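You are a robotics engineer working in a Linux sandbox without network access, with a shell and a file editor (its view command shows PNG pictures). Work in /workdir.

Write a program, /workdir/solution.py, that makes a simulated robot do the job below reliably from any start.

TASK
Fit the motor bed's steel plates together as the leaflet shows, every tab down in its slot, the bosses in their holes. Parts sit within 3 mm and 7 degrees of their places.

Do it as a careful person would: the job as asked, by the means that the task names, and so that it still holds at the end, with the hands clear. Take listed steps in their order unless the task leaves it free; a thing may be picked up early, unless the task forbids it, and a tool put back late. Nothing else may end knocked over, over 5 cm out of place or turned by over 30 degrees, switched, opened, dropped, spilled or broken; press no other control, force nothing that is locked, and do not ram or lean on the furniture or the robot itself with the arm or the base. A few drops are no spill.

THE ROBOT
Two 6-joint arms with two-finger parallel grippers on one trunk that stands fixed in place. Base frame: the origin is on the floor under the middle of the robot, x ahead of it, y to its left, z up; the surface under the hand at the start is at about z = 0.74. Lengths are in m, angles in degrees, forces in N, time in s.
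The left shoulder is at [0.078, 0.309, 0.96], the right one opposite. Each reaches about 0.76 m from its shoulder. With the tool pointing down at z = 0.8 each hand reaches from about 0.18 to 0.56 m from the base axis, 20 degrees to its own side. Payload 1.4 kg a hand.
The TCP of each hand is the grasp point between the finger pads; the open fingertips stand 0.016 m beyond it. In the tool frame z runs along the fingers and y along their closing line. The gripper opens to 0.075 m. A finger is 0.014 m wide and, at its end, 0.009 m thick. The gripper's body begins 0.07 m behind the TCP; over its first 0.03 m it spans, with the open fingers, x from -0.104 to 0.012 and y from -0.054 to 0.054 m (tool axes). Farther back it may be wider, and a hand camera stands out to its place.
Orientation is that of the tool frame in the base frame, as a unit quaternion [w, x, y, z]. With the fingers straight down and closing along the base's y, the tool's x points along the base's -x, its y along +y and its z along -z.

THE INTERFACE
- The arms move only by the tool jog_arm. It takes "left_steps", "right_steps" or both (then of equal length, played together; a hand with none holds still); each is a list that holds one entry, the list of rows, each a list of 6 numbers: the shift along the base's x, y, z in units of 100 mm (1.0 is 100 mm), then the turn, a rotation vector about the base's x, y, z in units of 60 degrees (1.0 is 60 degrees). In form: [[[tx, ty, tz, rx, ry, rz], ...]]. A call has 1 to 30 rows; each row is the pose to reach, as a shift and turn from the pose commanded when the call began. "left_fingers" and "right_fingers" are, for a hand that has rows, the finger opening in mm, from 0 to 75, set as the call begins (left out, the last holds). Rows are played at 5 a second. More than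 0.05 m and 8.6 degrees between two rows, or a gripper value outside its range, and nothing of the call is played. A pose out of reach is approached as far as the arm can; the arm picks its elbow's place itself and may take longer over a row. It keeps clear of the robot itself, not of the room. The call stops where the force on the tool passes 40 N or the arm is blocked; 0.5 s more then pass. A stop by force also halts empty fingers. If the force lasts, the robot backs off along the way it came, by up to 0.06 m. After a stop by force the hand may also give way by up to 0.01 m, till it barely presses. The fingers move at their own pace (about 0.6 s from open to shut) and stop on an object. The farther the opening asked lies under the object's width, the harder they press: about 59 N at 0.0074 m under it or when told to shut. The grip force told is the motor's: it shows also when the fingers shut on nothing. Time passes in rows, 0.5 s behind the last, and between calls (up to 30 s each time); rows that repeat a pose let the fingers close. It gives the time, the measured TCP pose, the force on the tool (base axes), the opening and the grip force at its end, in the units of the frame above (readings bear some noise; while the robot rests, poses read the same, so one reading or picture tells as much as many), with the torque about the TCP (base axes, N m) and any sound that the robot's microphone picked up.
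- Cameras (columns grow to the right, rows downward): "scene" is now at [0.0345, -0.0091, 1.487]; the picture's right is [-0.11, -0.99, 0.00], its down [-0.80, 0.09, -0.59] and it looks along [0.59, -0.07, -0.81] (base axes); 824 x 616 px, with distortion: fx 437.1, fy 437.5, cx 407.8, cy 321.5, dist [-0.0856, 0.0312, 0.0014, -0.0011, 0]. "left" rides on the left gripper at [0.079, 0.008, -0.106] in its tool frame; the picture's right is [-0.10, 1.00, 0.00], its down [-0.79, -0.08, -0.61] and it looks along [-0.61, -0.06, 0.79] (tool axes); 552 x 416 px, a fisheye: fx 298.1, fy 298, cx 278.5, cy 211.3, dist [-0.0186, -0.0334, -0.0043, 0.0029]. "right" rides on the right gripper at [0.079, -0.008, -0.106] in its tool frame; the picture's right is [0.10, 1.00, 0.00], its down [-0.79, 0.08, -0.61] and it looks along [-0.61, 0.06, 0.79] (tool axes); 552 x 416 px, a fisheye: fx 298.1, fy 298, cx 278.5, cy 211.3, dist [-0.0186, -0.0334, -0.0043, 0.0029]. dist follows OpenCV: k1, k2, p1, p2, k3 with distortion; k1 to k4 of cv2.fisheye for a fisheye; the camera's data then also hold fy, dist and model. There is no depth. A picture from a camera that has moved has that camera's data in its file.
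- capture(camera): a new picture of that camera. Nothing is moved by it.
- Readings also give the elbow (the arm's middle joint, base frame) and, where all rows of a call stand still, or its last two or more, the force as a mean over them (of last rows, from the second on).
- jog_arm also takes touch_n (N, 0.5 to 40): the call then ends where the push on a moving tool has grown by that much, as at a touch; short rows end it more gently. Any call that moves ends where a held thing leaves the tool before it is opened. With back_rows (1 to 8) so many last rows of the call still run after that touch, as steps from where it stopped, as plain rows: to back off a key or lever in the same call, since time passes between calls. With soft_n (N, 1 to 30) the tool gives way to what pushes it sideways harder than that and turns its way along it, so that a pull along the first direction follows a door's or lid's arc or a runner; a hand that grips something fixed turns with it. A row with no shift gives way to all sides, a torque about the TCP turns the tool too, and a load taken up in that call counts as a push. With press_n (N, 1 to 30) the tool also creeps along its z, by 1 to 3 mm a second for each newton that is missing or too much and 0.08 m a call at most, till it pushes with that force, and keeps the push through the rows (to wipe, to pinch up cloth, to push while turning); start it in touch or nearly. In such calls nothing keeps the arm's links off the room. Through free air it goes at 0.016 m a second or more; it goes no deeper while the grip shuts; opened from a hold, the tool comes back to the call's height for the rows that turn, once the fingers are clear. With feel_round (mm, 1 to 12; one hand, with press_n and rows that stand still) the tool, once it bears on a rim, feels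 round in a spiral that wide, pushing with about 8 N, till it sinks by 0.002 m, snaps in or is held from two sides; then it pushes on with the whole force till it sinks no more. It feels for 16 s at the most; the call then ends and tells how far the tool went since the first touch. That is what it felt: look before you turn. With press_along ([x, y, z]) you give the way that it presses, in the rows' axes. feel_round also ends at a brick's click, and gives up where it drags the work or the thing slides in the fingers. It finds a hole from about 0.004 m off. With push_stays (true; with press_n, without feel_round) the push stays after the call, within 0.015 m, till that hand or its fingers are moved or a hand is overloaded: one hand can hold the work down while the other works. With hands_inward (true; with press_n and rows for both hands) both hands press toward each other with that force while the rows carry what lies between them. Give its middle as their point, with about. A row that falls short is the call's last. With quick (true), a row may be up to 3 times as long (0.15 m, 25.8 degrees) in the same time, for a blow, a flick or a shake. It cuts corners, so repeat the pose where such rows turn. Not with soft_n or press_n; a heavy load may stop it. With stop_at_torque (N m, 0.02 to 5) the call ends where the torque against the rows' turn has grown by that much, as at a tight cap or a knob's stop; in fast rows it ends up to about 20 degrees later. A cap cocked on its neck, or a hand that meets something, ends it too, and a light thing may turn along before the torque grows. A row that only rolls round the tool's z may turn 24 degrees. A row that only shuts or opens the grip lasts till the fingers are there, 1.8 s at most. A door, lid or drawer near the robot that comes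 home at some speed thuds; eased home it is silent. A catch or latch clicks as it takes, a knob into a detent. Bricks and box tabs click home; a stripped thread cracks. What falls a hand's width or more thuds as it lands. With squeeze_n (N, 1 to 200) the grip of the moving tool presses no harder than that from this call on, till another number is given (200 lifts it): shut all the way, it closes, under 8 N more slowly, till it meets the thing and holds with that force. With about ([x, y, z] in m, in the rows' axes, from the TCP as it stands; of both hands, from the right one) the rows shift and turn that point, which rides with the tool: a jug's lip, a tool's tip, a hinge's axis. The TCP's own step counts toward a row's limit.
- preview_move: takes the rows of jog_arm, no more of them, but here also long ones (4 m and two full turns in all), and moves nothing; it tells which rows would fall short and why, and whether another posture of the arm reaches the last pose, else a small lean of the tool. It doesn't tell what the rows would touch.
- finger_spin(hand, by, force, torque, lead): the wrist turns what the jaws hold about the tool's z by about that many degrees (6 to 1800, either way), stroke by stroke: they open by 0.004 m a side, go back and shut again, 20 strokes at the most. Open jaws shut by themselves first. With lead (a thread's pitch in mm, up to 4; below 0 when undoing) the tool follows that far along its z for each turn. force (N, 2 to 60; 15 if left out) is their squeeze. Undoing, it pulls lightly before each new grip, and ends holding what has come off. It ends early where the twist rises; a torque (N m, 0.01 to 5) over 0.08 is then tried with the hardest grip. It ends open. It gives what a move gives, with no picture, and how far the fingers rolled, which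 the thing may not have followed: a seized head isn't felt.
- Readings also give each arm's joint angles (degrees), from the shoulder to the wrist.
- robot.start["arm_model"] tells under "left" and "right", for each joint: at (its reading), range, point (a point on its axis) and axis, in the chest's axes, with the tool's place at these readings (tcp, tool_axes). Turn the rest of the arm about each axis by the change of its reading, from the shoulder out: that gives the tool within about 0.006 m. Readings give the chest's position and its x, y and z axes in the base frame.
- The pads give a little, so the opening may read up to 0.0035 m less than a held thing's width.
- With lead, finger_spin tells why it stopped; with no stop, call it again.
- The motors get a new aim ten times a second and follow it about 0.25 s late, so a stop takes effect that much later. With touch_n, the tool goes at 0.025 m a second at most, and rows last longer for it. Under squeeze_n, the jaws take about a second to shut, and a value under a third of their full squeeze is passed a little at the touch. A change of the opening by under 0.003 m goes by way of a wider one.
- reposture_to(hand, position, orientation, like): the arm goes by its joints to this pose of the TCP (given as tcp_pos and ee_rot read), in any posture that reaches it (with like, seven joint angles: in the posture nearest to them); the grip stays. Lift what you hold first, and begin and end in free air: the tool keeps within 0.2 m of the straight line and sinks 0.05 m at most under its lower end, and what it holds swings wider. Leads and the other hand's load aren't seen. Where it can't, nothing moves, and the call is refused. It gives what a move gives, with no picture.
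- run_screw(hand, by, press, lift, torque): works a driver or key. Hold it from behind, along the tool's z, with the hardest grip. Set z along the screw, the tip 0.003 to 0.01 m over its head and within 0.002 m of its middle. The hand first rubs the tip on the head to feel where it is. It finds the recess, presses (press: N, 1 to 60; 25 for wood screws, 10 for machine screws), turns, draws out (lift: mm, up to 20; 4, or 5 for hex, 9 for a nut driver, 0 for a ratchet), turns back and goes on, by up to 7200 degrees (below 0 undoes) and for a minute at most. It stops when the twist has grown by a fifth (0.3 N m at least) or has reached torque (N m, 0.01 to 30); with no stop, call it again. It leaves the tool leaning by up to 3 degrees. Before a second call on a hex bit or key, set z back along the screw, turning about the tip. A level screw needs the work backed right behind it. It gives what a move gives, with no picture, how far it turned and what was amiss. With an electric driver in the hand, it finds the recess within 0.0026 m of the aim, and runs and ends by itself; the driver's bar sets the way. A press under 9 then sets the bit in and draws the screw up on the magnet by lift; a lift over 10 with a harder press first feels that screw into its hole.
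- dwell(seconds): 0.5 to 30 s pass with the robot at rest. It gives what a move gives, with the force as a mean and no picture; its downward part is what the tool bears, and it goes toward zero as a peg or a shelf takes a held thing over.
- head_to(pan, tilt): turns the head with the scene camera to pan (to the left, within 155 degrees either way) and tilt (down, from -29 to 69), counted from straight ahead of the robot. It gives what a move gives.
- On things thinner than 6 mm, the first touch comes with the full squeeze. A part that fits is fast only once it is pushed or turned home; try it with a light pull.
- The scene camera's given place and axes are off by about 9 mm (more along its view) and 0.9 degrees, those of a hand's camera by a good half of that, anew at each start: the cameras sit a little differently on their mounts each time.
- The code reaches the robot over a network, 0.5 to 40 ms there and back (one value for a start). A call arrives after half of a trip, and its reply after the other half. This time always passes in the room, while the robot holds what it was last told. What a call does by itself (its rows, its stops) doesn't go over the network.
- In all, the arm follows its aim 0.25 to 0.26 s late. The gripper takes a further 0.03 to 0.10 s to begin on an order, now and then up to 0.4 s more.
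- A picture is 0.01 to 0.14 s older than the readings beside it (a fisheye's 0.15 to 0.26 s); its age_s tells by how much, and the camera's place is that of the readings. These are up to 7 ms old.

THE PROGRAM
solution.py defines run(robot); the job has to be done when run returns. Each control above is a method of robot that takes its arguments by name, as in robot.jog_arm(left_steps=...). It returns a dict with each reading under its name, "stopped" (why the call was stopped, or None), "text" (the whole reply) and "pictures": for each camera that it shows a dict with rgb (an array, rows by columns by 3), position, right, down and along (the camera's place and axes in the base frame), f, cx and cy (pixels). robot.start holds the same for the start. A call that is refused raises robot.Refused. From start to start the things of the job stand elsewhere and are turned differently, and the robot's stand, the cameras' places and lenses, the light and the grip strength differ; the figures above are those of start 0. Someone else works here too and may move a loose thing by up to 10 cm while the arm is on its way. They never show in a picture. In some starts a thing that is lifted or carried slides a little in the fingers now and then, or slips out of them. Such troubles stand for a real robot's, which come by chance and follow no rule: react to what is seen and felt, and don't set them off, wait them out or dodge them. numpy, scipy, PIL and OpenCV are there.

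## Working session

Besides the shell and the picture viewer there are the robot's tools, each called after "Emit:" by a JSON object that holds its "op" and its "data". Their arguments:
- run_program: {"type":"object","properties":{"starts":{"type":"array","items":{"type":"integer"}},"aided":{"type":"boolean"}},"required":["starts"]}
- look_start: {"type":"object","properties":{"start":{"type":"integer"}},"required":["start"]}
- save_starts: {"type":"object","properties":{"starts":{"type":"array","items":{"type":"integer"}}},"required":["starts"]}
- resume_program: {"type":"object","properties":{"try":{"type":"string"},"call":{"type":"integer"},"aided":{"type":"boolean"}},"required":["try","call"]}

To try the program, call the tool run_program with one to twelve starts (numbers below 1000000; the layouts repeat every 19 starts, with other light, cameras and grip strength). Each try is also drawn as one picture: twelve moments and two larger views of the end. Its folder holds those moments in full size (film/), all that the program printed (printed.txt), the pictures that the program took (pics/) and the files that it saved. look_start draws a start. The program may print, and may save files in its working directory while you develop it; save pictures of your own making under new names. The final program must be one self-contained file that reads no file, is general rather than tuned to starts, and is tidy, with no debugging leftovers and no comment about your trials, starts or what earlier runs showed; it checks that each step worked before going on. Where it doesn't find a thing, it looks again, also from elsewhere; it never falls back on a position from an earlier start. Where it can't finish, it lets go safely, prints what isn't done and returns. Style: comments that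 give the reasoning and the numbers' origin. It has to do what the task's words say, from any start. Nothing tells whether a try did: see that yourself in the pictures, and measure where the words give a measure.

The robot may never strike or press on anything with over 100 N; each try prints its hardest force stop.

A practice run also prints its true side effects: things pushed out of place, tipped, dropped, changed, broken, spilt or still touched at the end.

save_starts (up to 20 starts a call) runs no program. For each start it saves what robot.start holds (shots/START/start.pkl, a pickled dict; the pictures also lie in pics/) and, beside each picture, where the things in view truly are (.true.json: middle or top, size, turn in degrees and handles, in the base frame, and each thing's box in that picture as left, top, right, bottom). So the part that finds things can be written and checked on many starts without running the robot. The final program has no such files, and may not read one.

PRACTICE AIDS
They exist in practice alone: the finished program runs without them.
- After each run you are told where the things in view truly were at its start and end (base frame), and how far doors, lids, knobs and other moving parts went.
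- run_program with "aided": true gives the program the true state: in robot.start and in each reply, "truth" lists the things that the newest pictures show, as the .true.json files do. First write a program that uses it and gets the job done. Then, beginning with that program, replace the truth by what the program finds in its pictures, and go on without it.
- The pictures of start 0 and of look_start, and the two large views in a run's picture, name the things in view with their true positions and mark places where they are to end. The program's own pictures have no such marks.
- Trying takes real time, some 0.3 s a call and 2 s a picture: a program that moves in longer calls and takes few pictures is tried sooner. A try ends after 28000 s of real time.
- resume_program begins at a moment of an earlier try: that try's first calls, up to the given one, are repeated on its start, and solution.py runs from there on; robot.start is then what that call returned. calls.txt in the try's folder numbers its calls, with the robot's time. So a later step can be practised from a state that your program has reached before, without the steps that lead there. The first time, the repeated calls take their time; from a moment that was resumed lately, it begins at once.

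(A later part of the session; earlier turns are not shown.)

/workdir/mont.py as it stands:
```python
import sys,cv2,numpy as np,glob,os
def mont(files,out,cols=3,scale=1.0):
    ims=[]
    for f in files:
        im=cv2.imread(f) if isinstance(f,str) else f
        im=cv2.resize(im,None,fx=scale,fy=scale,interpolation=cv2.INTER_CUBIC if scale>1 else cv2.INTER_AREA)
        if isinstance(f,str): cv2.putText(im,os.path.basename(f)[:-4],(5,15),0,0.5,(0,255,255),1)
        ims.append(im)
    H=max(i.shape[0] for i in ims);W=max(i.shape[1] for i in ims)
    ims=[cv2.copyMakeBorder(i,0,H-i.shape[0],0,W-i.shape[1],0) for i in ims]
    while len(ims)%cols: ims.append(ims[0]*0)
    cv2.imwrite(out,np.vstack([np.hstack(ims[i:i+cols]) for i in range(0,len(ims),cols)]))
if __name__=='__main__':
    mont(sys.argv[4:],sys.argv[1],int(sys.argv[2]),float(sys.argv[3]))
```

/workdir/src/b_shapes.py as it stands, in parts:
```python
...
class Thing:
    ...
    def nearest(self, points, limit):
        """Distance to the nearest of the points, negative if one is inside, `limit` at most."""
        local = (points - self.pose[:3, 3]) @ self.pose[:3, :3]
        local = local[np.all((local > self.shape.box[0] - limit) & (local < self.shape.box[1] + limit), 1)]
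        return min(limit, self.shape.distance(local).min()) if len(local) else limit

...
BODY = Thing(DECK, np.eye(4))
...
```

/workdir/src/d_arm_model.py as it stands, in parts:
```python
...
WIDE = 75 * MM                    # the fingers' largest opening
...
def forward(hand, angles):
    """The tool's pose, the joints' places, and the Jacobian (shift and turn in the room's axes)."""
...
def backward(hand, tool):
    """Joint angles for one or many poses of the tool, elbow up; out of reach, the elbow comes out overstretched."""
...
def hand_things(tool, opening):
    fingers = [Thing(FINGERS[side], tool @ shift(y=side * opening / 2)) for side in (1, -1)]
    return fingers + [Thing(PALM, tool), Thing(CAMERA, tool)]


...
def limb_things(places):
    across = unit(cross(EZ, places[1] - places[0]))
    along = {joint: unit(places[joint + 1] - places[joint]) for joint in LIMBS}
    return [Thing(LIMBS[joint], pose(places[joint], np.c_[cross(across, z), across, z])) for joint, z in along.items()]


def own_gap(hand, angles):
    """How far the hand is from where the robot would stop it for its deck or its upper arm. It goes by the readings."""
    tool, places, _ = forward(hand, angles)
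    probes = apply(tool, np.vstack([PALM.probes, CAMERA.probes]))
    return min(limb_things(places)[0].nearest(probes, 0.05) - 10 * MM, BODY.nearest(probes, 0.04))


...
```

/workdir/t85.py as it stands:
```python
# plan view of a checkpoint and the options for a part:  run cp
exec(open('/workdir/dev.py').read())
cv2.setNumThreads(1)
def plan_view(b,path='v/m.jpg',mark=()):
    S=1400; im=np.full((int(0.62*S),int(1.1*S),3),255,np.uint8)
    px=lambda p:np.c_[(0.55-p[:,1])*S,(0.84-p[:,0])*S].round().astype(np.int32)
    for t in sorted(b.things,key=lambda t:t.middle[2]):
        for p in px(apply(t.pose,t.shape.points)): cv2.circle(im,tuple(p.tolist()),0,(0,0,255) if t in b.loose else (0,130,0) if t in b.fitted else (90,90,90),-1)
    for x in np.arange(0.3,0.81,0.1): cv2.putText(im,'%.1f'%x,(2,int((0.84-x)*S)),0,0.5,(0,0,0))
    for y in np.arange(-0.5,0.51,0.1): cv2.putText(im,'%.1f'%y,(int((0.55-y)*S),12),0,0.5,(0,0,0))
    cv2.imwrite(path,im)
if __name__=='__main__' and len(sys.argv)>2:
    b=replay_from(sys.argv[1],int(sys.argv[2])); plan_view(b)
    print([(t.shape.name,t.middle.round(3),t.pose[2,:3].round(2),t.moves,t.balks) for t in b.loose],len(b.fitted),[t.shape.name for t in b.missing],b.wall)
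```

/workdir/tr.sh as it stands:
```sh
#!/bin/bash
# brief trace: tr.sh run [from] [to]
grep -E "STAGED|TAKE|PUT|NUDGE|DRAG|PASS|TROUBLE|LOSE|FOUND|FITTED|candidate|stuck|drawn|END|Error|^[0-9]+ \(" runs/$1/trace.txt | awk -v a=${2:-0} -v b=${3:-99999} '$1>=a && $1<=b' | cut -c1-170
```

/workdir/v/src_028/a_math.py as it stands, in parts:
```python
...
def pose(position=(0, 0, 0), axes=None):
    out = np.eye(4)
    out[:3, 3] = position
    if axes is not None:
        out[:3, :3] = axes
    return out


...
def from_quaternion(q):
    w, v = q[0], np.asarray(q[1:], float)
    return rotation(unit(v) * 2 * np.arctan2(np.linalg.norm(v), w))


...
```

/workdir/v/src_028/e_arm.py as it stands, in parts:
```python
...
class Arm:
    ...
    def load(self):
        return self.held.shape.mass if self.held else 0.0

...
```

```bash
cd /workdir && awk '$1>=836 && $1<=848' runs/028_start14/trace.txt | cut -c1-170; grep -n -A3 -E "^ *(84[1-5])" runs/028_start14/calls.txt | cut -c1-260 | head -12; python3 t85.py 028_start14 815; cat src/e_arm.py | sed -n 1,183p
```

```text
837 review sole plate [0.00 0.00 0.00 0.00 0.00 -0.01] 0.85 1221
837 review short plate stand [0.23 -0.21 0.00 0.00 0.00 -0.17] 0.66 1307
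837 review long plate stand [0.30 0.58 0.00 0.00 0.00 -0.05] 0.75 373
837 review rail rest [0.23 0.01 0.00 0.00 0.00 -0.09] 0.77 520
837 review boss block [0.68 -0.37 0.00 0.00 0.00 -0.09] 0.88 296
837 near round boss [-0.45 -0.08 0.66 0.01 0.23 0.87] 0.58 258
837 near round boss [1.11 0.55 0.02 0.02 0.00 -0.00] 0.09 113
837 guesses (0.58)
837 FOUND round boss [0.372 0.116 0.760] [0.750 0.007 0.662]
837 near sloped end rib [0.10 0.20 0.11 0.54 -0.07 0.07] 0.71 139
837 near long rib [-0.14 0.26 0.22 0.36 0.08 -0.16] 0.63 807
837 near round boss [0.14 0.03 -0.18 0.02 0.11 0.23] 0.57 260
837 checkpoint 836 t 2776.70 wall 5592 cpu 1427 MB 330
837 checkpoint 836 t 2776.70 wall 5592 cpu 1427 MB 330
837 NUDGE round boss right -90 0 [0.372 0.122 0.775] [0.000 0.080 0.000] 5
840 near round boss [0.24 0.17 -0.24 -0.03 -0.08 -1.33] 0.67 89
842   over [0.42 -0.24 3.88 -0.32 -0.06 -0.09]
843 TROUBLE the right arm: the pose is out of reach
843 checkpoint 843 t 2820.60 wall 5664 cpu 1462 MB 330
845 TROUBLE the right arm: the pose is out of reach
845 checkpoint 845 t 2822.80 wall 5667 cpu 1462 MB 330
848 TROUBLE the round boss cannot be taken as it lies
848 LOSE round boss [0.373 0.116 0.759]
848 Traceback (most recent call last):
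841:841 2818.5 s jog_arm
842:842 2819.7 s jog_arm
843:843 2820.6 s jog_arm
844:844 2821.4 s reposture_to
845:845 2822.8 s jog_arm
846-846 2825.1 s jog_arm
847-847 2827.5 s jog_arm
[('round boss', array([0.37, 0.12, 0.76]), array([0.69, 0.  , 0.72]), 20, 2), ('round boss', array([ 0.45, -0.36,  0.75]), array([0.02, 0.  , 1.  ]), 7, 0), ('round boss', array([ 0.48, -0.12,  0.75]), array([0.02, 0.  , 1.  ]), 7, 0), ('round boss', array([ 0.45, -0.42,  0.75]), array([ 0., -0.,  1.]), 7, 0), ('top rail', array([ 0.42, -0.48,  0.74]), array([ 0., -0.,  1.]), 7, 0), ('top rail', array([0.39, 0.54, 0.74]), array([ 0.01, -0.  ,  1.  ]), 7, 0), ('lifting eye', array([0.46, 0.3 , 0.78]), array([-0.  ,  0.01,  1.  ]), 2, 0), ('lifting eye', array([0.45, 0.46, 0.78]), array([-0.,  0.,  1.]), 1, 0), ('sloped end rib', array([0.46, 0.35, 0.78]), array([0., 0., 1.]), 1, 0), ('sloped end rib', array([0.45, 0.41, 0.78]), array([-0.  ,  0.02,  1.  ]), 1, 0), ('square middle rib', array([ 0.37, -0.25,  0.78]), array([ 0.01, -0.01,  1.  ]), 1, 0), ('square middle rib', array([ 0.38, -0.31,  0.78]), array([ 0.  , -0.01,  1.  ]), 1, 0), ('long rib', array([ 0.32, -0.21,  0.78]), array([ 0.  , -0.04,  1.  ]), 1, 0)] 1 [] 0.693987014312274


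# --------------------------------------------------------------------------------------
# Driving an arm. All moves are planned in joint angles and sent as rows of poses.
# --------------------------------------------------------------------------------------

class Trouble(Exception):
    """A step went wrong in a way that a fresh look and another try may mend."""


class Lost(Trouble):
    """A thing is not where it was believed to be. Its pose is the best guess of where to look for it."""

    def __init__(self, thing, how="is not where it was"):
        super().__init__(f"the {thing.shape.name} {how}")
        self.thing = thing


class Link:
    """The robot, with its newest readings."""

    def __init__(self, robot):
        self.robot, self.reading = robot, robot.start

    def call(self, control, **arguments):
        try:
            self.reading = getattr(self.robot, control)(**arguments)
        except self.robot.Refused as refusal:
            raise Trouble(f"{control} was refused: {refusal}") from None
        return self.reading

    def picture(self, camera):
        return self.robot.capture(camera=camera)["pictures"][camera]


class Arm:
    STIFFNESS = np.array([80.0, 80.0, 80.0, 12.0, 10.0, 10.0])         # N m per rad, from the sag under a known load
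    FRICTION = np.array([0.25, 0.75, 0.55, 0.4, 0.38, 0.4]) * DEG      # by this much a joint trails its command

    def __init__(self, link, hand):
        self.link, self.hand = link, hand
        self.calibration = Calibration(hand)
        self.friction = self.FRICTION.copy()
        self.trim = np.zeros(6)       # what the command needs on top of friction and load, learnt as it goes
        self.side = np.zeros(6)       # the way each joint last moved
        self.drift = np.zeros(6)      # what the newest picture showed beyond the calibration
        self.held, self.grip = None, None     # the part in the hand, and its pose in the tool's frame
        self.newest_view = None
        self.aim = self.goal = self.angles
        self.aim_known = False

    @property
    def angles(self):
        """The joints as read, in this program's counting. They are told to 0.1 degrees only, the TCP's place more finely."""
        reading, mirror = self.link.reading, 1 if self.hand == "left" else -1
        q = np.array(reading[self.hand + "_joint angles"])[[0, 1, 3, 4, 5, 6]] - [0, 0, 90, 90, 90, 0]
        axes = forward(self.hand, q * [-mirror, 1, 1, 1, mirror, mirror] * DEG)[0][:3, :3]
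        return backward(self.hand, pose(reading[self.hand + "_tcp_pos"],
                                        orthonormal(axes + 2 * from_quaternion(reading[self.hand + "_ee_rot"]))))

    @property
    def opening(self):
        return self.link.reading[self.hand + "_gripper_width"]

    @property
    def load(self):
        return self.held.shape.mass if self.held else 0.0

    def tool_at(self, angles):
        return moved(self.calibration.tool(angles, self.side, self.load)[0], self.drift)

    @property
    def tool(self):
        return self.tool_at(self.angles)

    def rough_angles(self, tool):
        """Good to half a degree, and quick."""
        return backward(self.hand, self.calibration.unshift @ tool) - self.calibration.values[6:12]

    def angles_for(self, tool):
        """The readings at which the tool truly is at this pose."""
        angles = self.rough_angles(tool)
        for _ in range(3):
            angles = backward(self.hand, moved(forward(self.hand, angles)[0], difference(tool, self.tool_at(angles))))
        return angles

    def things(self, angles=None, opening=None):
        """The hand and the arm as shapes."""
        tool, places = self.calibration.tool(self.angles if angles is None else angles, self.side, self.load)
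        return hand_things(moved(tool, self.drift), self.opening if opening is None else opening) + limb_things(places)

    def _play(self, aims, **options):
        """Send commanded angles, one row each."""
        while len(aims):
            origin = forward(self.hand, self.aim)[0]
            rows = np.array([difference(forward(self.hand, aim)[0], origin) for aim in aims[:30]])
            rows = rows[:max(1, np.sum(np.cumsum(np.linalg.norm(rows[:, 3:], axis=1) > 100 * DEG) == 0))]
            steps = {self.hand + "_steps": [(rows / np.repeat([0.1, 60 * DEG], 3)).tolist()]}
            reply = self.link.call("jog_arm", **steps, **options)
            self.aim, aims = aims[len(rows) - 1], aims[len(rows):]
            if reply["stopped"] or "short by" in reply["text"]:
                self.aim = self.goal = self.angles
                self.aim_known = False
                self.check_hold()
                raise Trouble(f"the {self.hand} arm: {reply['stopped'] or 'the pose is out of reach'}")
            self.check_hold()

    def check_hold(self):
        if self.held and (self.opening < 2 * MM or "left the tool" in (self.link.reading.get("stopped") or "")):
            thing, self.held = self.held, None
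            thing.pose = self.tool @ self.grip
            self.goal = self.angles
            raise Lost(thing, "slipped out of the fingers")

    def renew_aim(self):
        """After a stop the commanded pose is known only roughly; a move to where the arm is sets it anew."""
        here = forward(self.hand, self.angles)[0]
        try:
            self.link.call("reposture_to", hand=self.hand, position=here[:3, 3].tolist(),
                           orientation=to_quaternion(here[:3, :3]), like=list(self.link.reading[self.hand + "_joint angles"]))
        except Trouble:
            return
        self.aim, self.goal, self.aim_known = backward(self.hand, here), self.angles, True

    def follow(self, path, push=None, bear=1.0, fingers=None, shake=None):
        """Go through these readings, one row each.

        The joints are soft, so the command leads each by its friction, and by the bend that the load (`bear` of it)
        and the wanted `push` (force and the point where it acts, one pair a row) will cause. With `shake` (one number
        a row, in units of the friction) the command goes to and fro instead, so that the joints cannot stick.
        """
        aims, last = [], self.aim
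        for row, angles in enumerate(path):
            self.side = np.clip(self.side + (angles - self.goal) / (0.06 * DEG), -1, 1) * (shake is None)
            lead = self.side * self.friction if shake is None else (-1) ** row * shake[row] * self.FRICTION * [1, 1, -1, 1, 1, 1]
            self.goal = angles
            tool, _, slopes = forward(self.hand, angles)
            forces = [] if push is None else [(push[row][0], apply(tool, push[row][1]))]
            if self.held:
                forces.append((EZ * 9.81 * self.load * bear, apply(tool @ self.grip, self.held.shape.middle)))
            wrench = sum((np.r_[force, cross(at - tool[:3, 3], force)] for force, at in forces), np.zeros(6))
            aim = angles + lead + self.trim + slopes.T @ wrench / self.STIFFNESS
            aim = np.clip(aim, LOWEST + np.array([1, 1, 4, 1, 1, 1]) * DEG, HIGHEST - DEG / 2)
            aims += self.between(last, aim, 45 * MM, 7.5)
            last = aim
        self._play(aims, **({} if fingers is None else {self.hand + "_fingers": float(fingers / MM)}))

    def between(self, start, end, step, degrees, ease=False):
        """Angles from start to end, so close that the tool moves `step` and turns `degrees` at most."""
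        poses = [forward(self.hand, start + (end - start) * t)[0] for t in np.linspace(0, 1, 5)]
        pace = 4 * max(np.linalg.norm(difference(a, b).reshape(2, 3), axis=1) @ np.diag([1 / step, 1 / (degrees * DEG)]) @ axis
                       for a, b in zip(poses, poses[1:]) for axis in np.eye(2))
        count = int(pace * (1.35 if ease else 1.05)) + (2 if ease else 1)
        t = np.arange(1, count + 1) / count
        if ease:                  # gentle at both ends, so that nothing held is shaken
            t = t - 0.55 * np.sin(2 * np.pi * t) / (2 * np.pi)
        return [start + (end - start) * share for share in t]

    def glide(self, end, step):
        """Straight to this pose of the tool, by `step` and 4 degrees a row at most."""
        start = self.tool_at(self.goal)
        change = difference(end, start)
        count = 1 + int(max(np.linalg.norm(change[:3]) / step, np.linalg.norm(change[3:]) / (4 * DEG)))
        self.follow([self.angles_for(moved(start, change * (i + 1) / count)) for i in range(count)])

    def learn_lag(self, rate):
        """In free air, whatever the joints still miss goes into the next commands."""
        miss = np.clip(self.goal - self.angles, -1.5 * DEG, 1.5 * DEG)
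        self.trim = self.trim + rate * miss
        self.friction = np.clip(self.friction + 0.12 * miss * self.side, 0.5 * self.FRICTION, 1.8 * self.FRICTION)

    def steady(self, tool, within, size=2.2):
        """Come to rest at this pose in free air. A shake that dies away leaves each joint within about 0.06 degrees."""
        goal = self.angles_for(tool)
        self.follow(self.between(self.goal, goal, 8 * MM, 2.5))
        for _ in range(4):
            self.side = np.zeros(6)
            goal = self.angles_for(tool)
            self.follow([goal] * 18, shake=np.r_[np.linspace(size, 0.8, 16), 0, 0])
            self.trim = self.trim + 0.7 * np.clip(goal - self.angles, -DEG, DEG)
            miss = difference(self.tool, tool)
            if np.linalg.norm(miss[:3]) + 0.05 * np.linalg.norm(miss[3:]) < within:
                break
```

View /workdir/v/m.jpg

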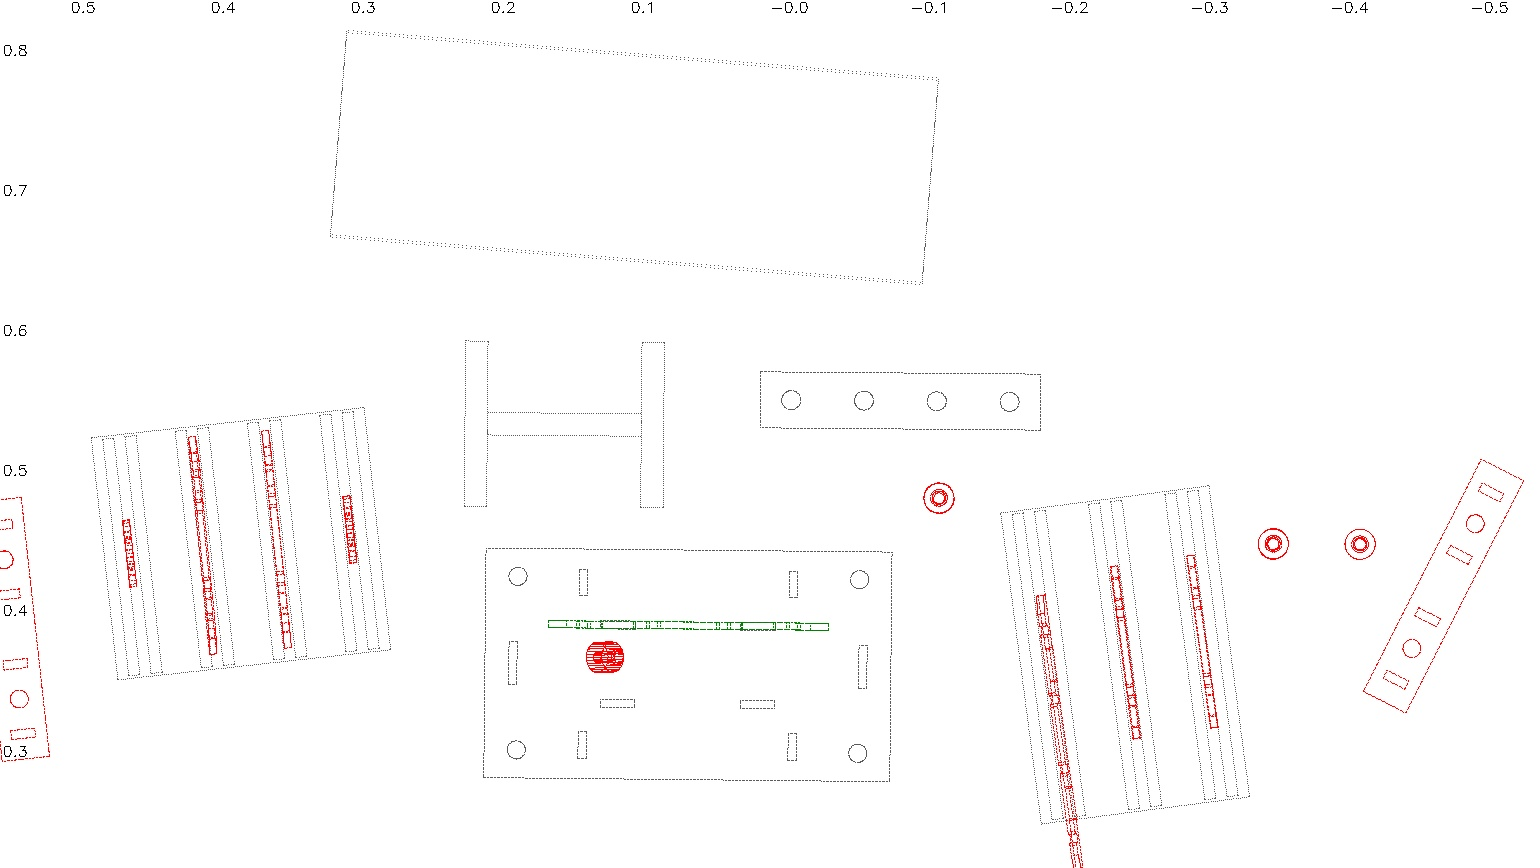

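```bash
cd /workdir && python3 - <<'EOF'
import pickle
L=pickle.load(open('runs/028_start14/log.pkl','rb'))
for n in (843,845): print(n,L[n][0],L[n][2]['text'][:700].replace('\n',' | '),'\n')
EOF
./tr.sh 028_start6 640 900 | cut -c1-150 | head -60; cat src/j_fit.py
```

```text
843 jog_arm time: 2820.6 | left_tcp_pos: [0.2199, 0.5477, 0.9599] | left_ee_rot: [0.082, -0.26, 0.962, 0.023] | left_ft_force: [0.7, 0.5, 0.3] | left_moment: [0.06, -0.04, 0.02] | left_gripper_width: 0.0748 | left_grip_force: 0.1 | left_joint angles: [-55.9, 5.5, 0.0, 102.4, 63.1, 85.9, -25.2] | left_elbow: [0.0884, 0.3385, 1.2246] | right_tcp_pos: [0.3693, 0.1268, 0.8368] | right_ee_rot: [-0.598, 0.741, -0.239, 0.193] | right_ft_force: [-2.0, -1.4, 2.1] | right_moment: [-0.02, -0.03, 0.01] | right_gripper_width: 0.0753 | right_grip_force: 0.1 | right_joint angles: [60.8, 50.1, 0.0, 127.0, -74.8, 96.4, -88.6] | right_elbow: [0.1699, -0.1062, 1.1301] | right hand out of reach, approached as far as the arm can: row 1 (row 1: the arm would 

845 jog_arm time: 2822.8 | left_tcp_pos: [0.2199, 0.5477, 0.9599] | left_ee_rot: [0.082, -0.26, 0.962, 0.023] | left_ft_force: [0.3, 0.8, -0.7] | left_moment: [0.01, 0.01, 0.03] | left_gripper_width: 0.0748 | left_grip_force: 0.1 | left_joint angles: [-55.9, 5.5, 0.0, 102.4, 63.1, 85.9, -25.2] | left_elbow: [0.0832, 0.3364, 1.2228] | right_tcp_pos: [0.3606, 0.1142, 0.8377] | right_ee_rot: [-0.596, 0.743, -0.239, 0.192] | right_ft_force: [1.3, 0.9, -1.2] | right_moment: [0.01, 0.02, 0.0] | right_gripper_width: 0.0753 | right_grip_force: 0.0 | right_joint angles: [61.1, 48.7, 0.0, 131.0, -77.1, 96.7, -88.6] | right_elbow: [0.1643, -0.1102, 1.1313] | right hand out of reach, approached as far as the arm can: row 4 (row 4: the arm would mee 

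658 FITTED top rail [-0.61 -0.29 -0.28 -0.45 -0.06 -0.41] 0.73 558
660 TAKE top rail right 6.36 34.00 [7.66 0.00 -12.65 0.00 -50.00 0.00]
684   stuck
703   stuck
716   stuck
718 TROUBLE the top rail does not go in
740   stuck
761   stuck
776   stuck
778 TROUBLE the top rail does not go in
791   stuck
805   stuck
821   stuck
823 TROUBLE the top rail does not go in
823 PUT top rail [0.429 -0.509 0.813] [-0.730 -0.000 0.683]
831 TROUBLE the top rail is not where it was
831 LOSE top rail [0.429 -0.512 0.813]
840 candidate top rail [0.416 -0.504 0.744] [-0.00 0.00 1.00] 0.67
840 FOUND top rail [0.416 -0.504 0.744] [-0.00 0.00 1.00]
840 TAKE top rail right 2.64 34.00 [0.00 0.00 -13.00 0.00 0.00 0.00]
847 TROUBLE the top rail slipped out of the fingers
847 LOSE top rail [0.463 -0.395 0.859]
856 candidate top rail [0.455 -0.415 0.748] [-0.00 0.23 0.97] 0.75
856 FOUND top rail [0.455 -0.415 0.748] [-0.00 0.23 0.97]
856 LOSE round boss [0.430 -0.452 0.751]
856 candidate round boss [0.420 -0.491 0.751] [-1.00 0.00 0.01] 0.62
856 FOUND round boss [0.420 -0.491 0.751] [-1.00 0.00 0.01]
856 DRAG right -45 [379.99 -417.27 999.66 26.19] [379.99 -462.27 949.75 313.01]
861   drawn [-0.75 -44.02 -4.11] miss [1.17 -1.51 -1.74] [-1.40 0.00 6.90]
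864 TAKE top rail right 3.28 34.00 [1.74 0.00 -13.97 0.00 -10.00 0.00]
885 FITTED top rail [-0.16 0.07 -0.46 -1.54 -0.33 0.27] 0.81 511
886 TAKE round boss right 1.02 21.60 [5.00 0.00 -11.86 0.00 -30.00 0.00]
892 TROUBLE the round boss did not come between the fingers as it should
892 LOSE round boss [0.569 -0.100 0.750]


# --------------------------------------------------------------------------------------
# Putting a held part into its place.
# --------------------------------------------------------------------------------------

def watch(bench, arm, poses):
    """Bring the other hand's camera to where it sees most of the held part, which is to go through these poses.

    Returns the camera to watch with, which is the head's if the hand finds no place.
    """
    watcher = bench.arms[other(arm.hand)]
    worker = [arm.things(arm.rough_angles(place @ inverse(arm.grip))) for place in poses]
    parts = [Thing(arm.held.shape, place) for place in poses]
    others = [thing for thing in bench.things if thing is not arm.held]
    obstacles = Obstacles(others + parts, bench.wall, arm=sum(worker, []))
    view, side = copy.copy(watcher.newest_view), 1 if watcher.hand == "right" else -1
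    view.blockers, rated = worker[0], []
    for yaw, pitch, aside in itertools.product(range(-30, 151, 20), (-10, -30, -50), (-30, 0, 30)):
        for distance in (0.2, 0.25, 0.3, 0.36):
            tool = viewpoint(watcher.hand, parts[0].middle - [0, 0, 0.01], side * yaw, pitch, distance, aside=aside)
            angles = watcher.rough_angles(tool)
            if leeway(angles) > 6 and bench.clearance(watcher, angles, obstacles, WIDE) > 22 * MM:
                view.pose = tool @ watcher.calibration.mount
                edges = Edges(view, parts[:1], others)
                # Edges that run along the part say nothing of where it is lengthwise.
                rated.append((len(edges) * np.sum(np.abs(edges.tangents @ poses[0][:3, 0]) < 0.8), tool))
                break
    for score, tool in sorted(rated, key=lambda entry: -entry[0])[:8]:
        goal = watcher.angles_for(tool)
        if bench.route(watcher, goal, WIDE):
            trace('watch', np.sqrt(score))  #DEV
            try:
                bench.travel(watcher, goal, fingers=WIDE)
                return watcher.hand
            except Trouble as trouble:
                note(trouble)
    bench.park(watcher)
    return "scene"


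def measure_held(bench, arm, watcher, doubt):
    """Where the part sits in the hand, from the hand's own camera, which sees it edge on, and the watching one."""
    thing, views = arm.held, [bench.look(camera) for camera in (arm.hand, watcher)]
    if not any(view.anchored for view in views):
        raise Lost(bench.sole)
    tool, before = arm.tool, thing.pose
    result = refit(views, thing, bench.things, spreads((doubt / MM, 0.5, doubt / MM), (0, doubt / MM, 0.4)), tool)
    if result.support < 0.6:      # it may have slid or swung between the pads
        slid, middle = Thing(thing.shape, before), apply(tool, 10 * MM * EZ)
        swings = [about(middle, turn(tool[:3, 1], a)) for a in range(-32, 33, 4)]
        wide = refit(views, slid, [t for t in bench.things if t is not thing], spreads((10, 0.7, 10), (0.7, 12, 0.7)), tool,
                     swings, grid(1.5 * MM, 21 * MM, 0, 21 * MM) @ tool[:3, :3].T)
        trace('slid?', result.support, result.evidence, wide.six * UNITS, wide.support, wide.evidence)  #DEV
        if wide.evidence > 1.15 * result.evidence:
            thing.pose, result = slid.pose, wide
    trace('held', [int(v.anchored) for v in views], result.six * UNITS, result.support, result.count, 'drift', arm.drift * UNITS)  #DEV
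    if doubt > MM or result.support < 0.6: show('held', views, [thing, bench.sole] + bench.fitted, bench.things, (before, tool))  #DEV
    if result.support < 0.3:
        raise Trouble(f"the {thing.shape.name} is not to be seen in the hand")
    arm.grip = inverse(tool) @ thing.pose


def hover(bench, arm, watcher, place):
    """Hold the part still at this pose, as the cameras see it."""
    for _ in range(3):
        arm.steady(place @ inverse(arm.grip), 0.7 * MM)
        measure_held(bench, arm, watcher, MM)
        miss = np.linalg.norm(arm.held.probes - apply(place, arm.held.shape.probes), axis=1).max()
        trace('  hover', offset(arm, place) * UNITS, miss / MM)  #DEV
        if miss < 2.5 * MM:
            break
    if miss > 1.0 * MM:
        arm.steady(place @ inverse(arm.grip), 0.7 * MM)


def offset(arm, goal):
    """Of the held part from its goal, in the goal's axes, by the joints' readings."""
    return to_six(inverse(goal) @ arm.tool @ arm.grip)


def press(arm, goal, poses, forces, shake=None):
    """Lead the part through poses and push with forces (N), both in the goal's frame, one of each a row."""
    back, foot = inverse(arm.grip), apply(arm.grip, EZ * arm.held.shape.box[0, 2])
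    arm.follow([arm.angles_for(goal @ place @ back) for place in poses], [(goal[:3, :3] @ force, foot) for force in forces],
               shake=None if shake is None else [shake] * (len(poses) - 1) + [0])
    trace('  press', np.array(forces[-1]), '->', offset(arm, goal) * UNITS)  #DEV
    peek(arm, goal)  #DEV


def ramp(start, end, count):
    return [np.array(start) + (np.array(end) - np.array(start)) * (i + 1) / count for i in range(count)]


def catch_slot(bench, arm, watcher, goal):
    """Get tabs or a spigot into their openings, which have 0.4 mm to spare a side and no lead-in.

    The part leans, so that one edge of its foot is lowest. That edge lands inside the opening, short of the far wall,
    and is dragged against the wall; there the rest of the foot has room and drops in.
    """
    shape = arm.held.shape
    inward = (SHOULDER[arm.hand] - goal[:3, 3]) @ goal[:3, :3] * [1, 1, 0]
    inward = unit(inward) if shape is BOSS else np.sign(inward) * EY
    half, lean = (6, 9) if shape is BOSS else (2.5, 6)
    corner = inward * half * MM + EZ * shape.box[0, 2]
    tilt = pose(axes=rotation(cross(EZ, inward) * lean * DEG))

    def at(short, height):
        foot = corner + inward * (0.4 * MM - short) + EZ * (height + ENTRY[shape])
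        return pose(foot) @ tilt @ pose(-corner)
    hover(bench, arm, watcher, goal @ at(1.6 * MM, 3 * MM))
    down, pull, caught = -3.5 * EZ, 3.5 * inward, ENTRY[shape] - 3 * MM
    press(arm, goal, [at(1.6 * MM, z) for z in ramp(3 * MM, 0, 3)] + [at(1.6 * MM, 0)] * 4, [0 * EZ] * 3 + ramp(0 * EZ, down, 4))
    if offset(arm, goal)[2] > caught:
        press(arm, goal, [at(short, -0.5 * MM) for short in ramp(1.6 * MM, 0, 8)], ramp(down, down + pull, 8))
    for size in (0, 2.5, 4):
        if offset(arm, goal)[2] < caught:
            return True
        # The pull fades, or the wall's friction would hold the foot up.
        forces = [1.8 * down + pull * (1 - row / 15) + cross(EZ, inward) * size * np.sin(row * np.pi / 4) for row in range(16)]
        press(arm, goal, [at(0, -MM)] * 16, forces, shake=1.6)
    return offset(arm, goal)[2] < caught


def way_down(shape, height):
    """A rail comes down with one end lower, so that it meets its four tabs one after the other."""
    return shift(z=height) @ turn(EY, np.clip(height / (75 * MM) / DEG, 0, 3) * (shape is RAIL))


def work_down(arm, goal):
    """Lower the part. Where it catches, push and waggle it, each time a little more; whether it got down."""
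    shape, stalls = arm.held.shape, 0
    while stalls < 5:
        start = offset(arm, goal)
        height = start[2]
        if stalls == 0:
            end = to_six(way_down(shape, max(height - 16 * MM, 0)))
            poses = [from_six(six) for six in ramp(start * [0, 0, 1, 1, 1, 0], end, 8)]
            press(arm, goal, poses + poses[-1:] * 2, [-4 * EZ * (height < 20 * MM)] * 10)
        else:
            phases = np.arange(24) * np.pi / 6
            size = (stalls - 1) / 3
            press(arm, goal, [way_down(shape, height - 2 * MM) @ turn(EZ, 2.0 * size * np.sin(1.5 * a)) for a in phases],
                  [np.array([3.5 * size * np.sin(a), 4 * size * np.sin(2 * a), -6]) for a in phases], shake=1.6)
        now = offset(arm, goal)[2]
        if now < 0.7 * MM:
            return True
        stalls = 0 if height - now > (11 * MM if stalls == 0 else 2.5 * MM) else stalls + 1
    return False


def resting_on(bench, shape, home):
    """A rail's or boss's pose on the parts that carry it, as these truly sit."""
    carriers, spots = {RAIL: ((MIDDLE_RIB, END_RIB), [(x, 0, 0) for x in both_ways(25, 75)]),
                       BOSS: ((RAIL,), [(0, 0, -10)])}.get(shape, ((), []))
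    shifts = []
    for spot in apply(home, np.array(spots).reshape(-1, 3) * MM):
        under = min((thing for thing in bench.fitted if thing.shape in carriers),
                    key=lambda thing: thing.nearest(spot[None], 0.05))
        shifts.append(apply(under.pose @ inverse(under.home), spot) - spot)
    return pose(np.mean(shifts, 0) * [1, 1, 0.5]) @ home if shifts else home


def misfit(thing, home):
    """How far a part stands above its place at the worst point, and how far its middle is to the side."""
    if thing.shape is BOSS:
        home = home @ turn(EZ, heading(home[:3, :3].T @ thing.pose[:3, 0]))
    else:
        home = min((home @ half for half in HALF_TURNS), key=lambda place: np.abs(place - thing.pose).sum())
    miss = thing.probes - apply(home, thing.shape.probes)
    return miss[:, 2].max(), np.linalg.norm(miss[:, :2].mean(0)), home


def accept(bench, thing, home):
    """Count a part as fitted if it is within the task's 3 mm; one that stands on its tabs is over 6 mm too high."""
    tidy_pose(thing)
    high, aside, home = misfit(thing, home)
    if max(high, aside) < 3 * MM:
        thing.home = home
        bench.loose.remove(thing)
        bench.fitted.append(thing)
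    return thing.home is not None


def seated(bench, views, thing):
    """Whether a part shows in its place, within the play that it has there; None if too little of it can be seen."""
    spread = spreads((0.7, 0.7, 2), (2, 2, 0) if thing.shape is BOSS else (2, 1, 0.7))
    start = to_six(inverse(thing.home) @ thing.pose) * (thing in bench.fitted)
    result = fit(views, [Thing(thing.shape, thing.home)], thing.home, spread,
                 [other for other in bench.things if other is not thing], start=start)
    shows = telling(result, thing.shape) > 0.45
    trace('   ', thing.shape.name, result.six * UNITS, telling(result, thing.shape), result.count)  #DEV
    if result.count < 50:
        return None
    if shows:
        thing.pose = result.motion @ thing.home
    return bool(shows and (result.count < 100 or misfit(thing, thing.home)[0] < 4.5 * MM))


def check_fitted(bench, views):
    """Parts are nudged by those that come after them, and by what falls. One that may be out is looked for."""
    for thing in list(bench.fitted):
        if seated(bench, views, thing) is False:
            note(f"the {thing.shape.name} may have come out of its place")
            lose(bench, thing)


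def set_in(bench, arm, home):
    thing, goal = arm.held, resting_on(bench, arm.held.shape, home)
    entry = ENTRY[thing.shape]
    high = goal @ shift(z=entry + 30 * MM)
    bench.travel(arm, arm.angles_for(high @ inverse(arm.grip)))
    thing.likely = [goal @ shift(z=z) for z in (0, entry)] + thing.likely
    watcher = watch(bench, arm, [goal @ shift(z=entry + 15 * MM), goal, goal @ shift(z=entry + 50 * MM)])
    for attempt in range(3):
        measure_held(bench, arm, watcher, 2.5 * MM)
        trace('  high', offset(arm, goal) * UNITS, 'goal', to_six(inverse(home) @ goal)[:3] / MM)  #DEV
        if not plan_move([as_held(arm)], home, around(bench, thing), entry + 20 * MM):
            raise Trouble(f"the {thing.shape.name} has slid too far in the fingers")
        if thing.shape in (LONG_RIB, EYE, BOSS):
            caught = catch_slot(bench, arm, watcher, goal)
        else:                     # notches have lead-ins, and the rail's slots more room
            hover(bench, arm, watcher, goal @ way_down(thing.shape, entry + (7 if thing.shape is RAIL else 4) * MM))
            caught = True
        if caught and work_down(arm, goal):
            break
        trace('  stuck')  #DEV
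        arm.follow([arm.angles] * 2)
        arm.glide(shift(z=entry + 18 * MM - offset(arm, goal)[2]) @ arm.tool, 3 * MM)
    else:
        raise Trouble(f"the {thing.shape.name} does not go in")
    arm.glide(above(let_go(arm), 45 * MM), 6 * MM)
    thing.pose = goal
    views = [bench.look(camera) for camera in (arm.hand, watcher)]
    result = refit(views, thing, bench.things, spreads((1, 1, 3), (3, 2, 1)), goal)
    trace('FITTED', thing.shape.name, result.six * UNITS, result.support, result.count)  #DEV
    show('fitted', views, [thing], bench.things)  #DEV
    if result.support < 0.42:
        raise Lost(thing)
    if not accept(bench, thing, home):
        raise Trouble(f"the {thing.shape.name} is not right down")
    check_fitted(bench, views)
```

```bash
cd /workdir && awk '$1>=660 && $1<=742' runs/028_start6/trace.txt | grep -v "peek\|  true" | cut -c1-140 | head -64; python3 - <<'EOF'
import pickle
L=pickle.load(open('runs/028_start14/log.pkl','rb'))
for n in (843,845): print(n,L[n][0],L[n][2]['text'][680:1100].replace('\n',' | '),'\n')
EOF
ls runs/028_start6/s06[6-9]*.jpg
```

```text
660 TAKE top rail right 6.36 34.00 [7.66 0.00 -12.65 0.00 -50.00 0.00]
662 review rail rest [-0.59 -0.54 0.00 0.00 0.00 -0.25] 0.77 203
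662 review boss block [0.00 0.00 0.00 0.00 0.00 0.00] 0.00 0
662 near top rail [-0.43 0.67 0.31 -0.07 -0.06 -0.19] 0.80 250
664 miss [0.29 -1.28 -2.25 0.17 0.09 -0.20]
664 miss [0.29 -1.28 -2.25 0.17 0.09 -0.20]
665 width 33.50
667 watch 162.33
670 held (1 1) [-1.01 0.01 -0.02 -0.00 0.15 -0.37] 0.74 463 drift [-0.35 0.46 -0.15 -0.06 0.21 0.03]
670   high [0.49 1.06 35.70 0.29 0.64 0.23] goal [-0.085 0.030 -0.133]
677 held (1 1) [-0.50 0.09 -0.19 -0.00 -0.40 -0.09] 0.70 458 drift [0.45 -0.05 -0.01 -0.02 0.00 0.04]
677   hover [-0.09 -0.72 0.60 -0.38 -0.48 -0.07] 1.71
680   press [-0.00 -0.00 -4.00] -> [-0.11 -0.06 2.90 0.08 -0.39 0.05]
681   press [-0.00 -0.00 -6.00] -> [-0.83 -0.11 2.54 0.30 0.02 0.09]
682   press [-0.58 -1.15 -6.00] -> [-1.42 -0.88 2.40 -0.12 0.06 -0.19]
683   press [-1.17 -2.31 -6.00] -> [-1.61 -1.85 2.09 -0.43 0.01 -0.56]
684   press [-1.75 -3.46 -6.00] -> [-1.77 -2.08 1.95 -0.61 -0.34 -0.80]
684   stuck
688 held (1 1) [0.39 -0.07 0.18 -0.00 0.04 0.01] 0.72 458 drift [-0.03 0.08 -0.10 0.04 0.01 -0.16]
688   high [-1.16 -0.88 23.22 -0.26 -0.74 -0.30] goal [-0.085 0.030 -0.133]
695 held (1 1) [0.06 -0.18 -0.09 0.00 0.02 0.09] 0.70 461 drift [0.29 -0.42 -0.37 -0.04 0.01 -0.27]
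695   hover [-0.61 0.11 -0.66 0.10 0.12 -0.23] 1.14
698   press [-0.00 -0.00 -4.00] -> [-0.91 -0.37 2.02 -0.03 0.55 -0.10]
699   press [-0.00 -0.00 -4.00] -> [-0.93 -0.57 2.05 0.05 -0.04 -0.30]
700   press [-0.00 -0.00 -6.00] -> [-0.70 0.38 1.65 0.03 -0.27 0.09]
701   press [-0.58 -1.15 -6.00] -> [-1.77 -1.10 1.64 -0.14 -0.27 -0.51]
702   press [-1.17 -2.31 -6.00] -> [-1.59 -2.36 1.19 -0.51 -0.19 -0.76]
703   press [-1.75 -3.46 -6.00] -> [-1.92 -2.39 1.17 -0.45 -0.54 -1.26]
703   stuck
707 held (1 1) [0.26 -0.01 -0.13 0.00 -0.70 0.03] 0.68 463 drift [0.02 0.23 -0.27 0.11 -0.11 -0.06]
707   high [-0.36 0.03 23.60 -0.33 -1.88 -0.57] goal [-0.085 0.030 -0.133]
711 held (1 1) [-0.14 -0.08 0.11 0.00 -0.07 0.11] 0.70 467 drift [-0.18 0.12 -0.40 0.01 -0.03 -0.11]
711   hover [0.00 0.28 -0.27 0.29 -0.04 -0.21] 0.77
712   press [-0.00 -0.00 -4.00] -> [-0.29 0.10 2.33 -0.05 -0.26 0.12]
713   press [-0.00 -0.00 -6.00] -> [-0.00 0.70 1.93 0.21 0.02 0.10]
714   press [-0.58 -1.15 -6.00] -> [-1.36 -0.98 1.65 -0.09 -0.11 -0.42]
715   press [-1.17 -2.31 -6.00] -> [-1.37 -2.03 1.13 -0.24 -0.07 -0.72]
716   press [-1.75 -3.46 -6.00] -> [-1.42 -2.28 1.08 -0.64 -0.44 -0.95]
716   stuck
718 TROUBLE the top rail does not go in
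718 checkpoint 718 t 2159.50 wall 4132 cpu 756 MB 467
719 watch 181.50
722 held (1 1) [0.03 0.05 -0.11 -0.00 -0.41 -0.15] 0.71 490 drift [-0.05 -0.11 0.05 -0.03 -0.02 -0.13]
722   high [-1.47 0.09 39.81 -0.21 -0.65 -0.02] goal [-0.085 0.030 -0.133]
729 held (1 1) [-0.17 0.11 -0.02 0.00 -0.12 -0.07] 0.71 508 drift [-0.54 0.26 -0.41 -0.03 -0.01 0.00]
729   hover [0.98 -0.79 1.45 -0.27 -0.29 -0.01] 2.38
735   press [-0.00 -0.00 -4.00] -> [0.24 0.34 2.70 0.22 0.02 0.00]
736   press [-0.00 -0.00 -4.00] -> [0.44 0.38 2.71 0.30 -0.39 -0.05]
737   press [-0.00 -0.00 -6.00] -> [-0.15 0.54 2.12 0.22 0.05 0.05]
738   press [-0.58 -1.15 -6.00] -> [-0.52 -0.92 1.94 -0.03 -0.10 -0.33]
739   press [-1.17 -2.31 -6.00] -> [-0.79 -1.47 1.86 -0.21 -0.28 -0.66]
740   press [-1.75 -3.46 -6.00] -> [-1.09 -1.65 1.41 -0.92 -0.28 -0.79]
740   stuck
843 jog_arm row 1: the arm would meet the robot's body; short by 0.007 m and 1.0 degrees) | right joints allow a turn about the tool's z of: [200.0, 0.0] | chest position: [0.0, -0.0, 0.96] | chest axes: [[1.0, 0.0, 0.0], [0.0, 1.0, 0.0], [0.0, 0.0, 1.0]] | head pan, tilt: [0.0, 58.0] 

845 jog_arm 4: the arm would meet the robot's body; short by 0.006 m and 0.0 degrees) | right joints allow a turn about the tool's z of: [200.0, 0.0] | chest position: [0.0, -0.0, 0.96] | chest axes: [[1.0, 0.0, 0.0], [0.0, 1.0, 0.0], [0.0, 0.0, 1.0]] | head pan, tilt: [0.0, 58.0] 

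runs/028_start6/s0670_held.jpg
runs/028_start6/s0688_held.jpg
```

```bash
cd /workdir && cat > /tmp/t.py <<'EOF'
exec(open('/workdir/dev.py').read())
L=pickle.load(open('runs/028_start14/log.pkl','rb'))
for n in (841,842,843,845,846):
    r=L[n][2]; tool=pose(r['right_tcp_pos'],from_quaternion(r['right_ee_rot'])); q=backward('right',tool); _,places_,_=forward('right',q)
    print(n,places_[3:].round(3).tolist(),own_gap('right',q),[round(min(BODY.nearest(t.probes,0.05),t.nearest(BODY.probes,0.05)),4) for t in hand_things(tool,WIDE)+limb_things(places_)])
EOF
python3 /tmp/t.py; grep -l "meet the robot" runs/0*/log.pkl | tr '\n' ' '
```

```text
841 [[0.204, -0.042, 0.898], [0.24, 0.021, 0.883], [0.24, 0.021, 0.883]] 0.032989501953125 [0.05, 0.05, np.float64(0.0328), 0.05, np.float64(0.0166), np.float64(-0.0075), np.float64(-0.0125)]
842 [[0.204, -0.042, 0.891], [0.24, 0.021, 0.876], [0.24, 0.021, 0.876]] 0.032989501953125 [0.05, 0.05, np.float64(0.033), 0.05, np.float64(0.0166), np.float64(-0.009), np.float64(-0.0125)]
843 [[0.203, -0.043, 0.888], [0.239, 0.021, 0.872], [0.239, 0.021, 0.872]] 0.032012939453125 [0.05, 0.05, np.float64(0.032), 0.05, np.float64(0.0167), np.float64(-0.01), np.float64(-0.0135)]
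845 [[0.195, -0.055, 0.89], [0.23, 0.008, 0.874], [0.23, 0.008, 0.874]] 0.02349853515625 [0.05, 0.05, np.float64(0.0235), 0.05, np.float64(0.0166), np.float64(-0.0175), np.float64(-0.0215)]
runs/020_start12/log.pkl runs/023_start22/log.pkl runs/028_start14/log.pkl Traceback (most recent call last):
  File "/tmp/t.py", line 4, in <module>
    r=L[n][2]; tool=pose(r['right_tcp_pos'],from_quaternion(r['right_ee_rot'])); q=backward('right',tool); _,places_,_=forward('right',q)
                         ~^^^^^^^^^^^^^^^^^
KeyError: 'right_tcp_pos'
```

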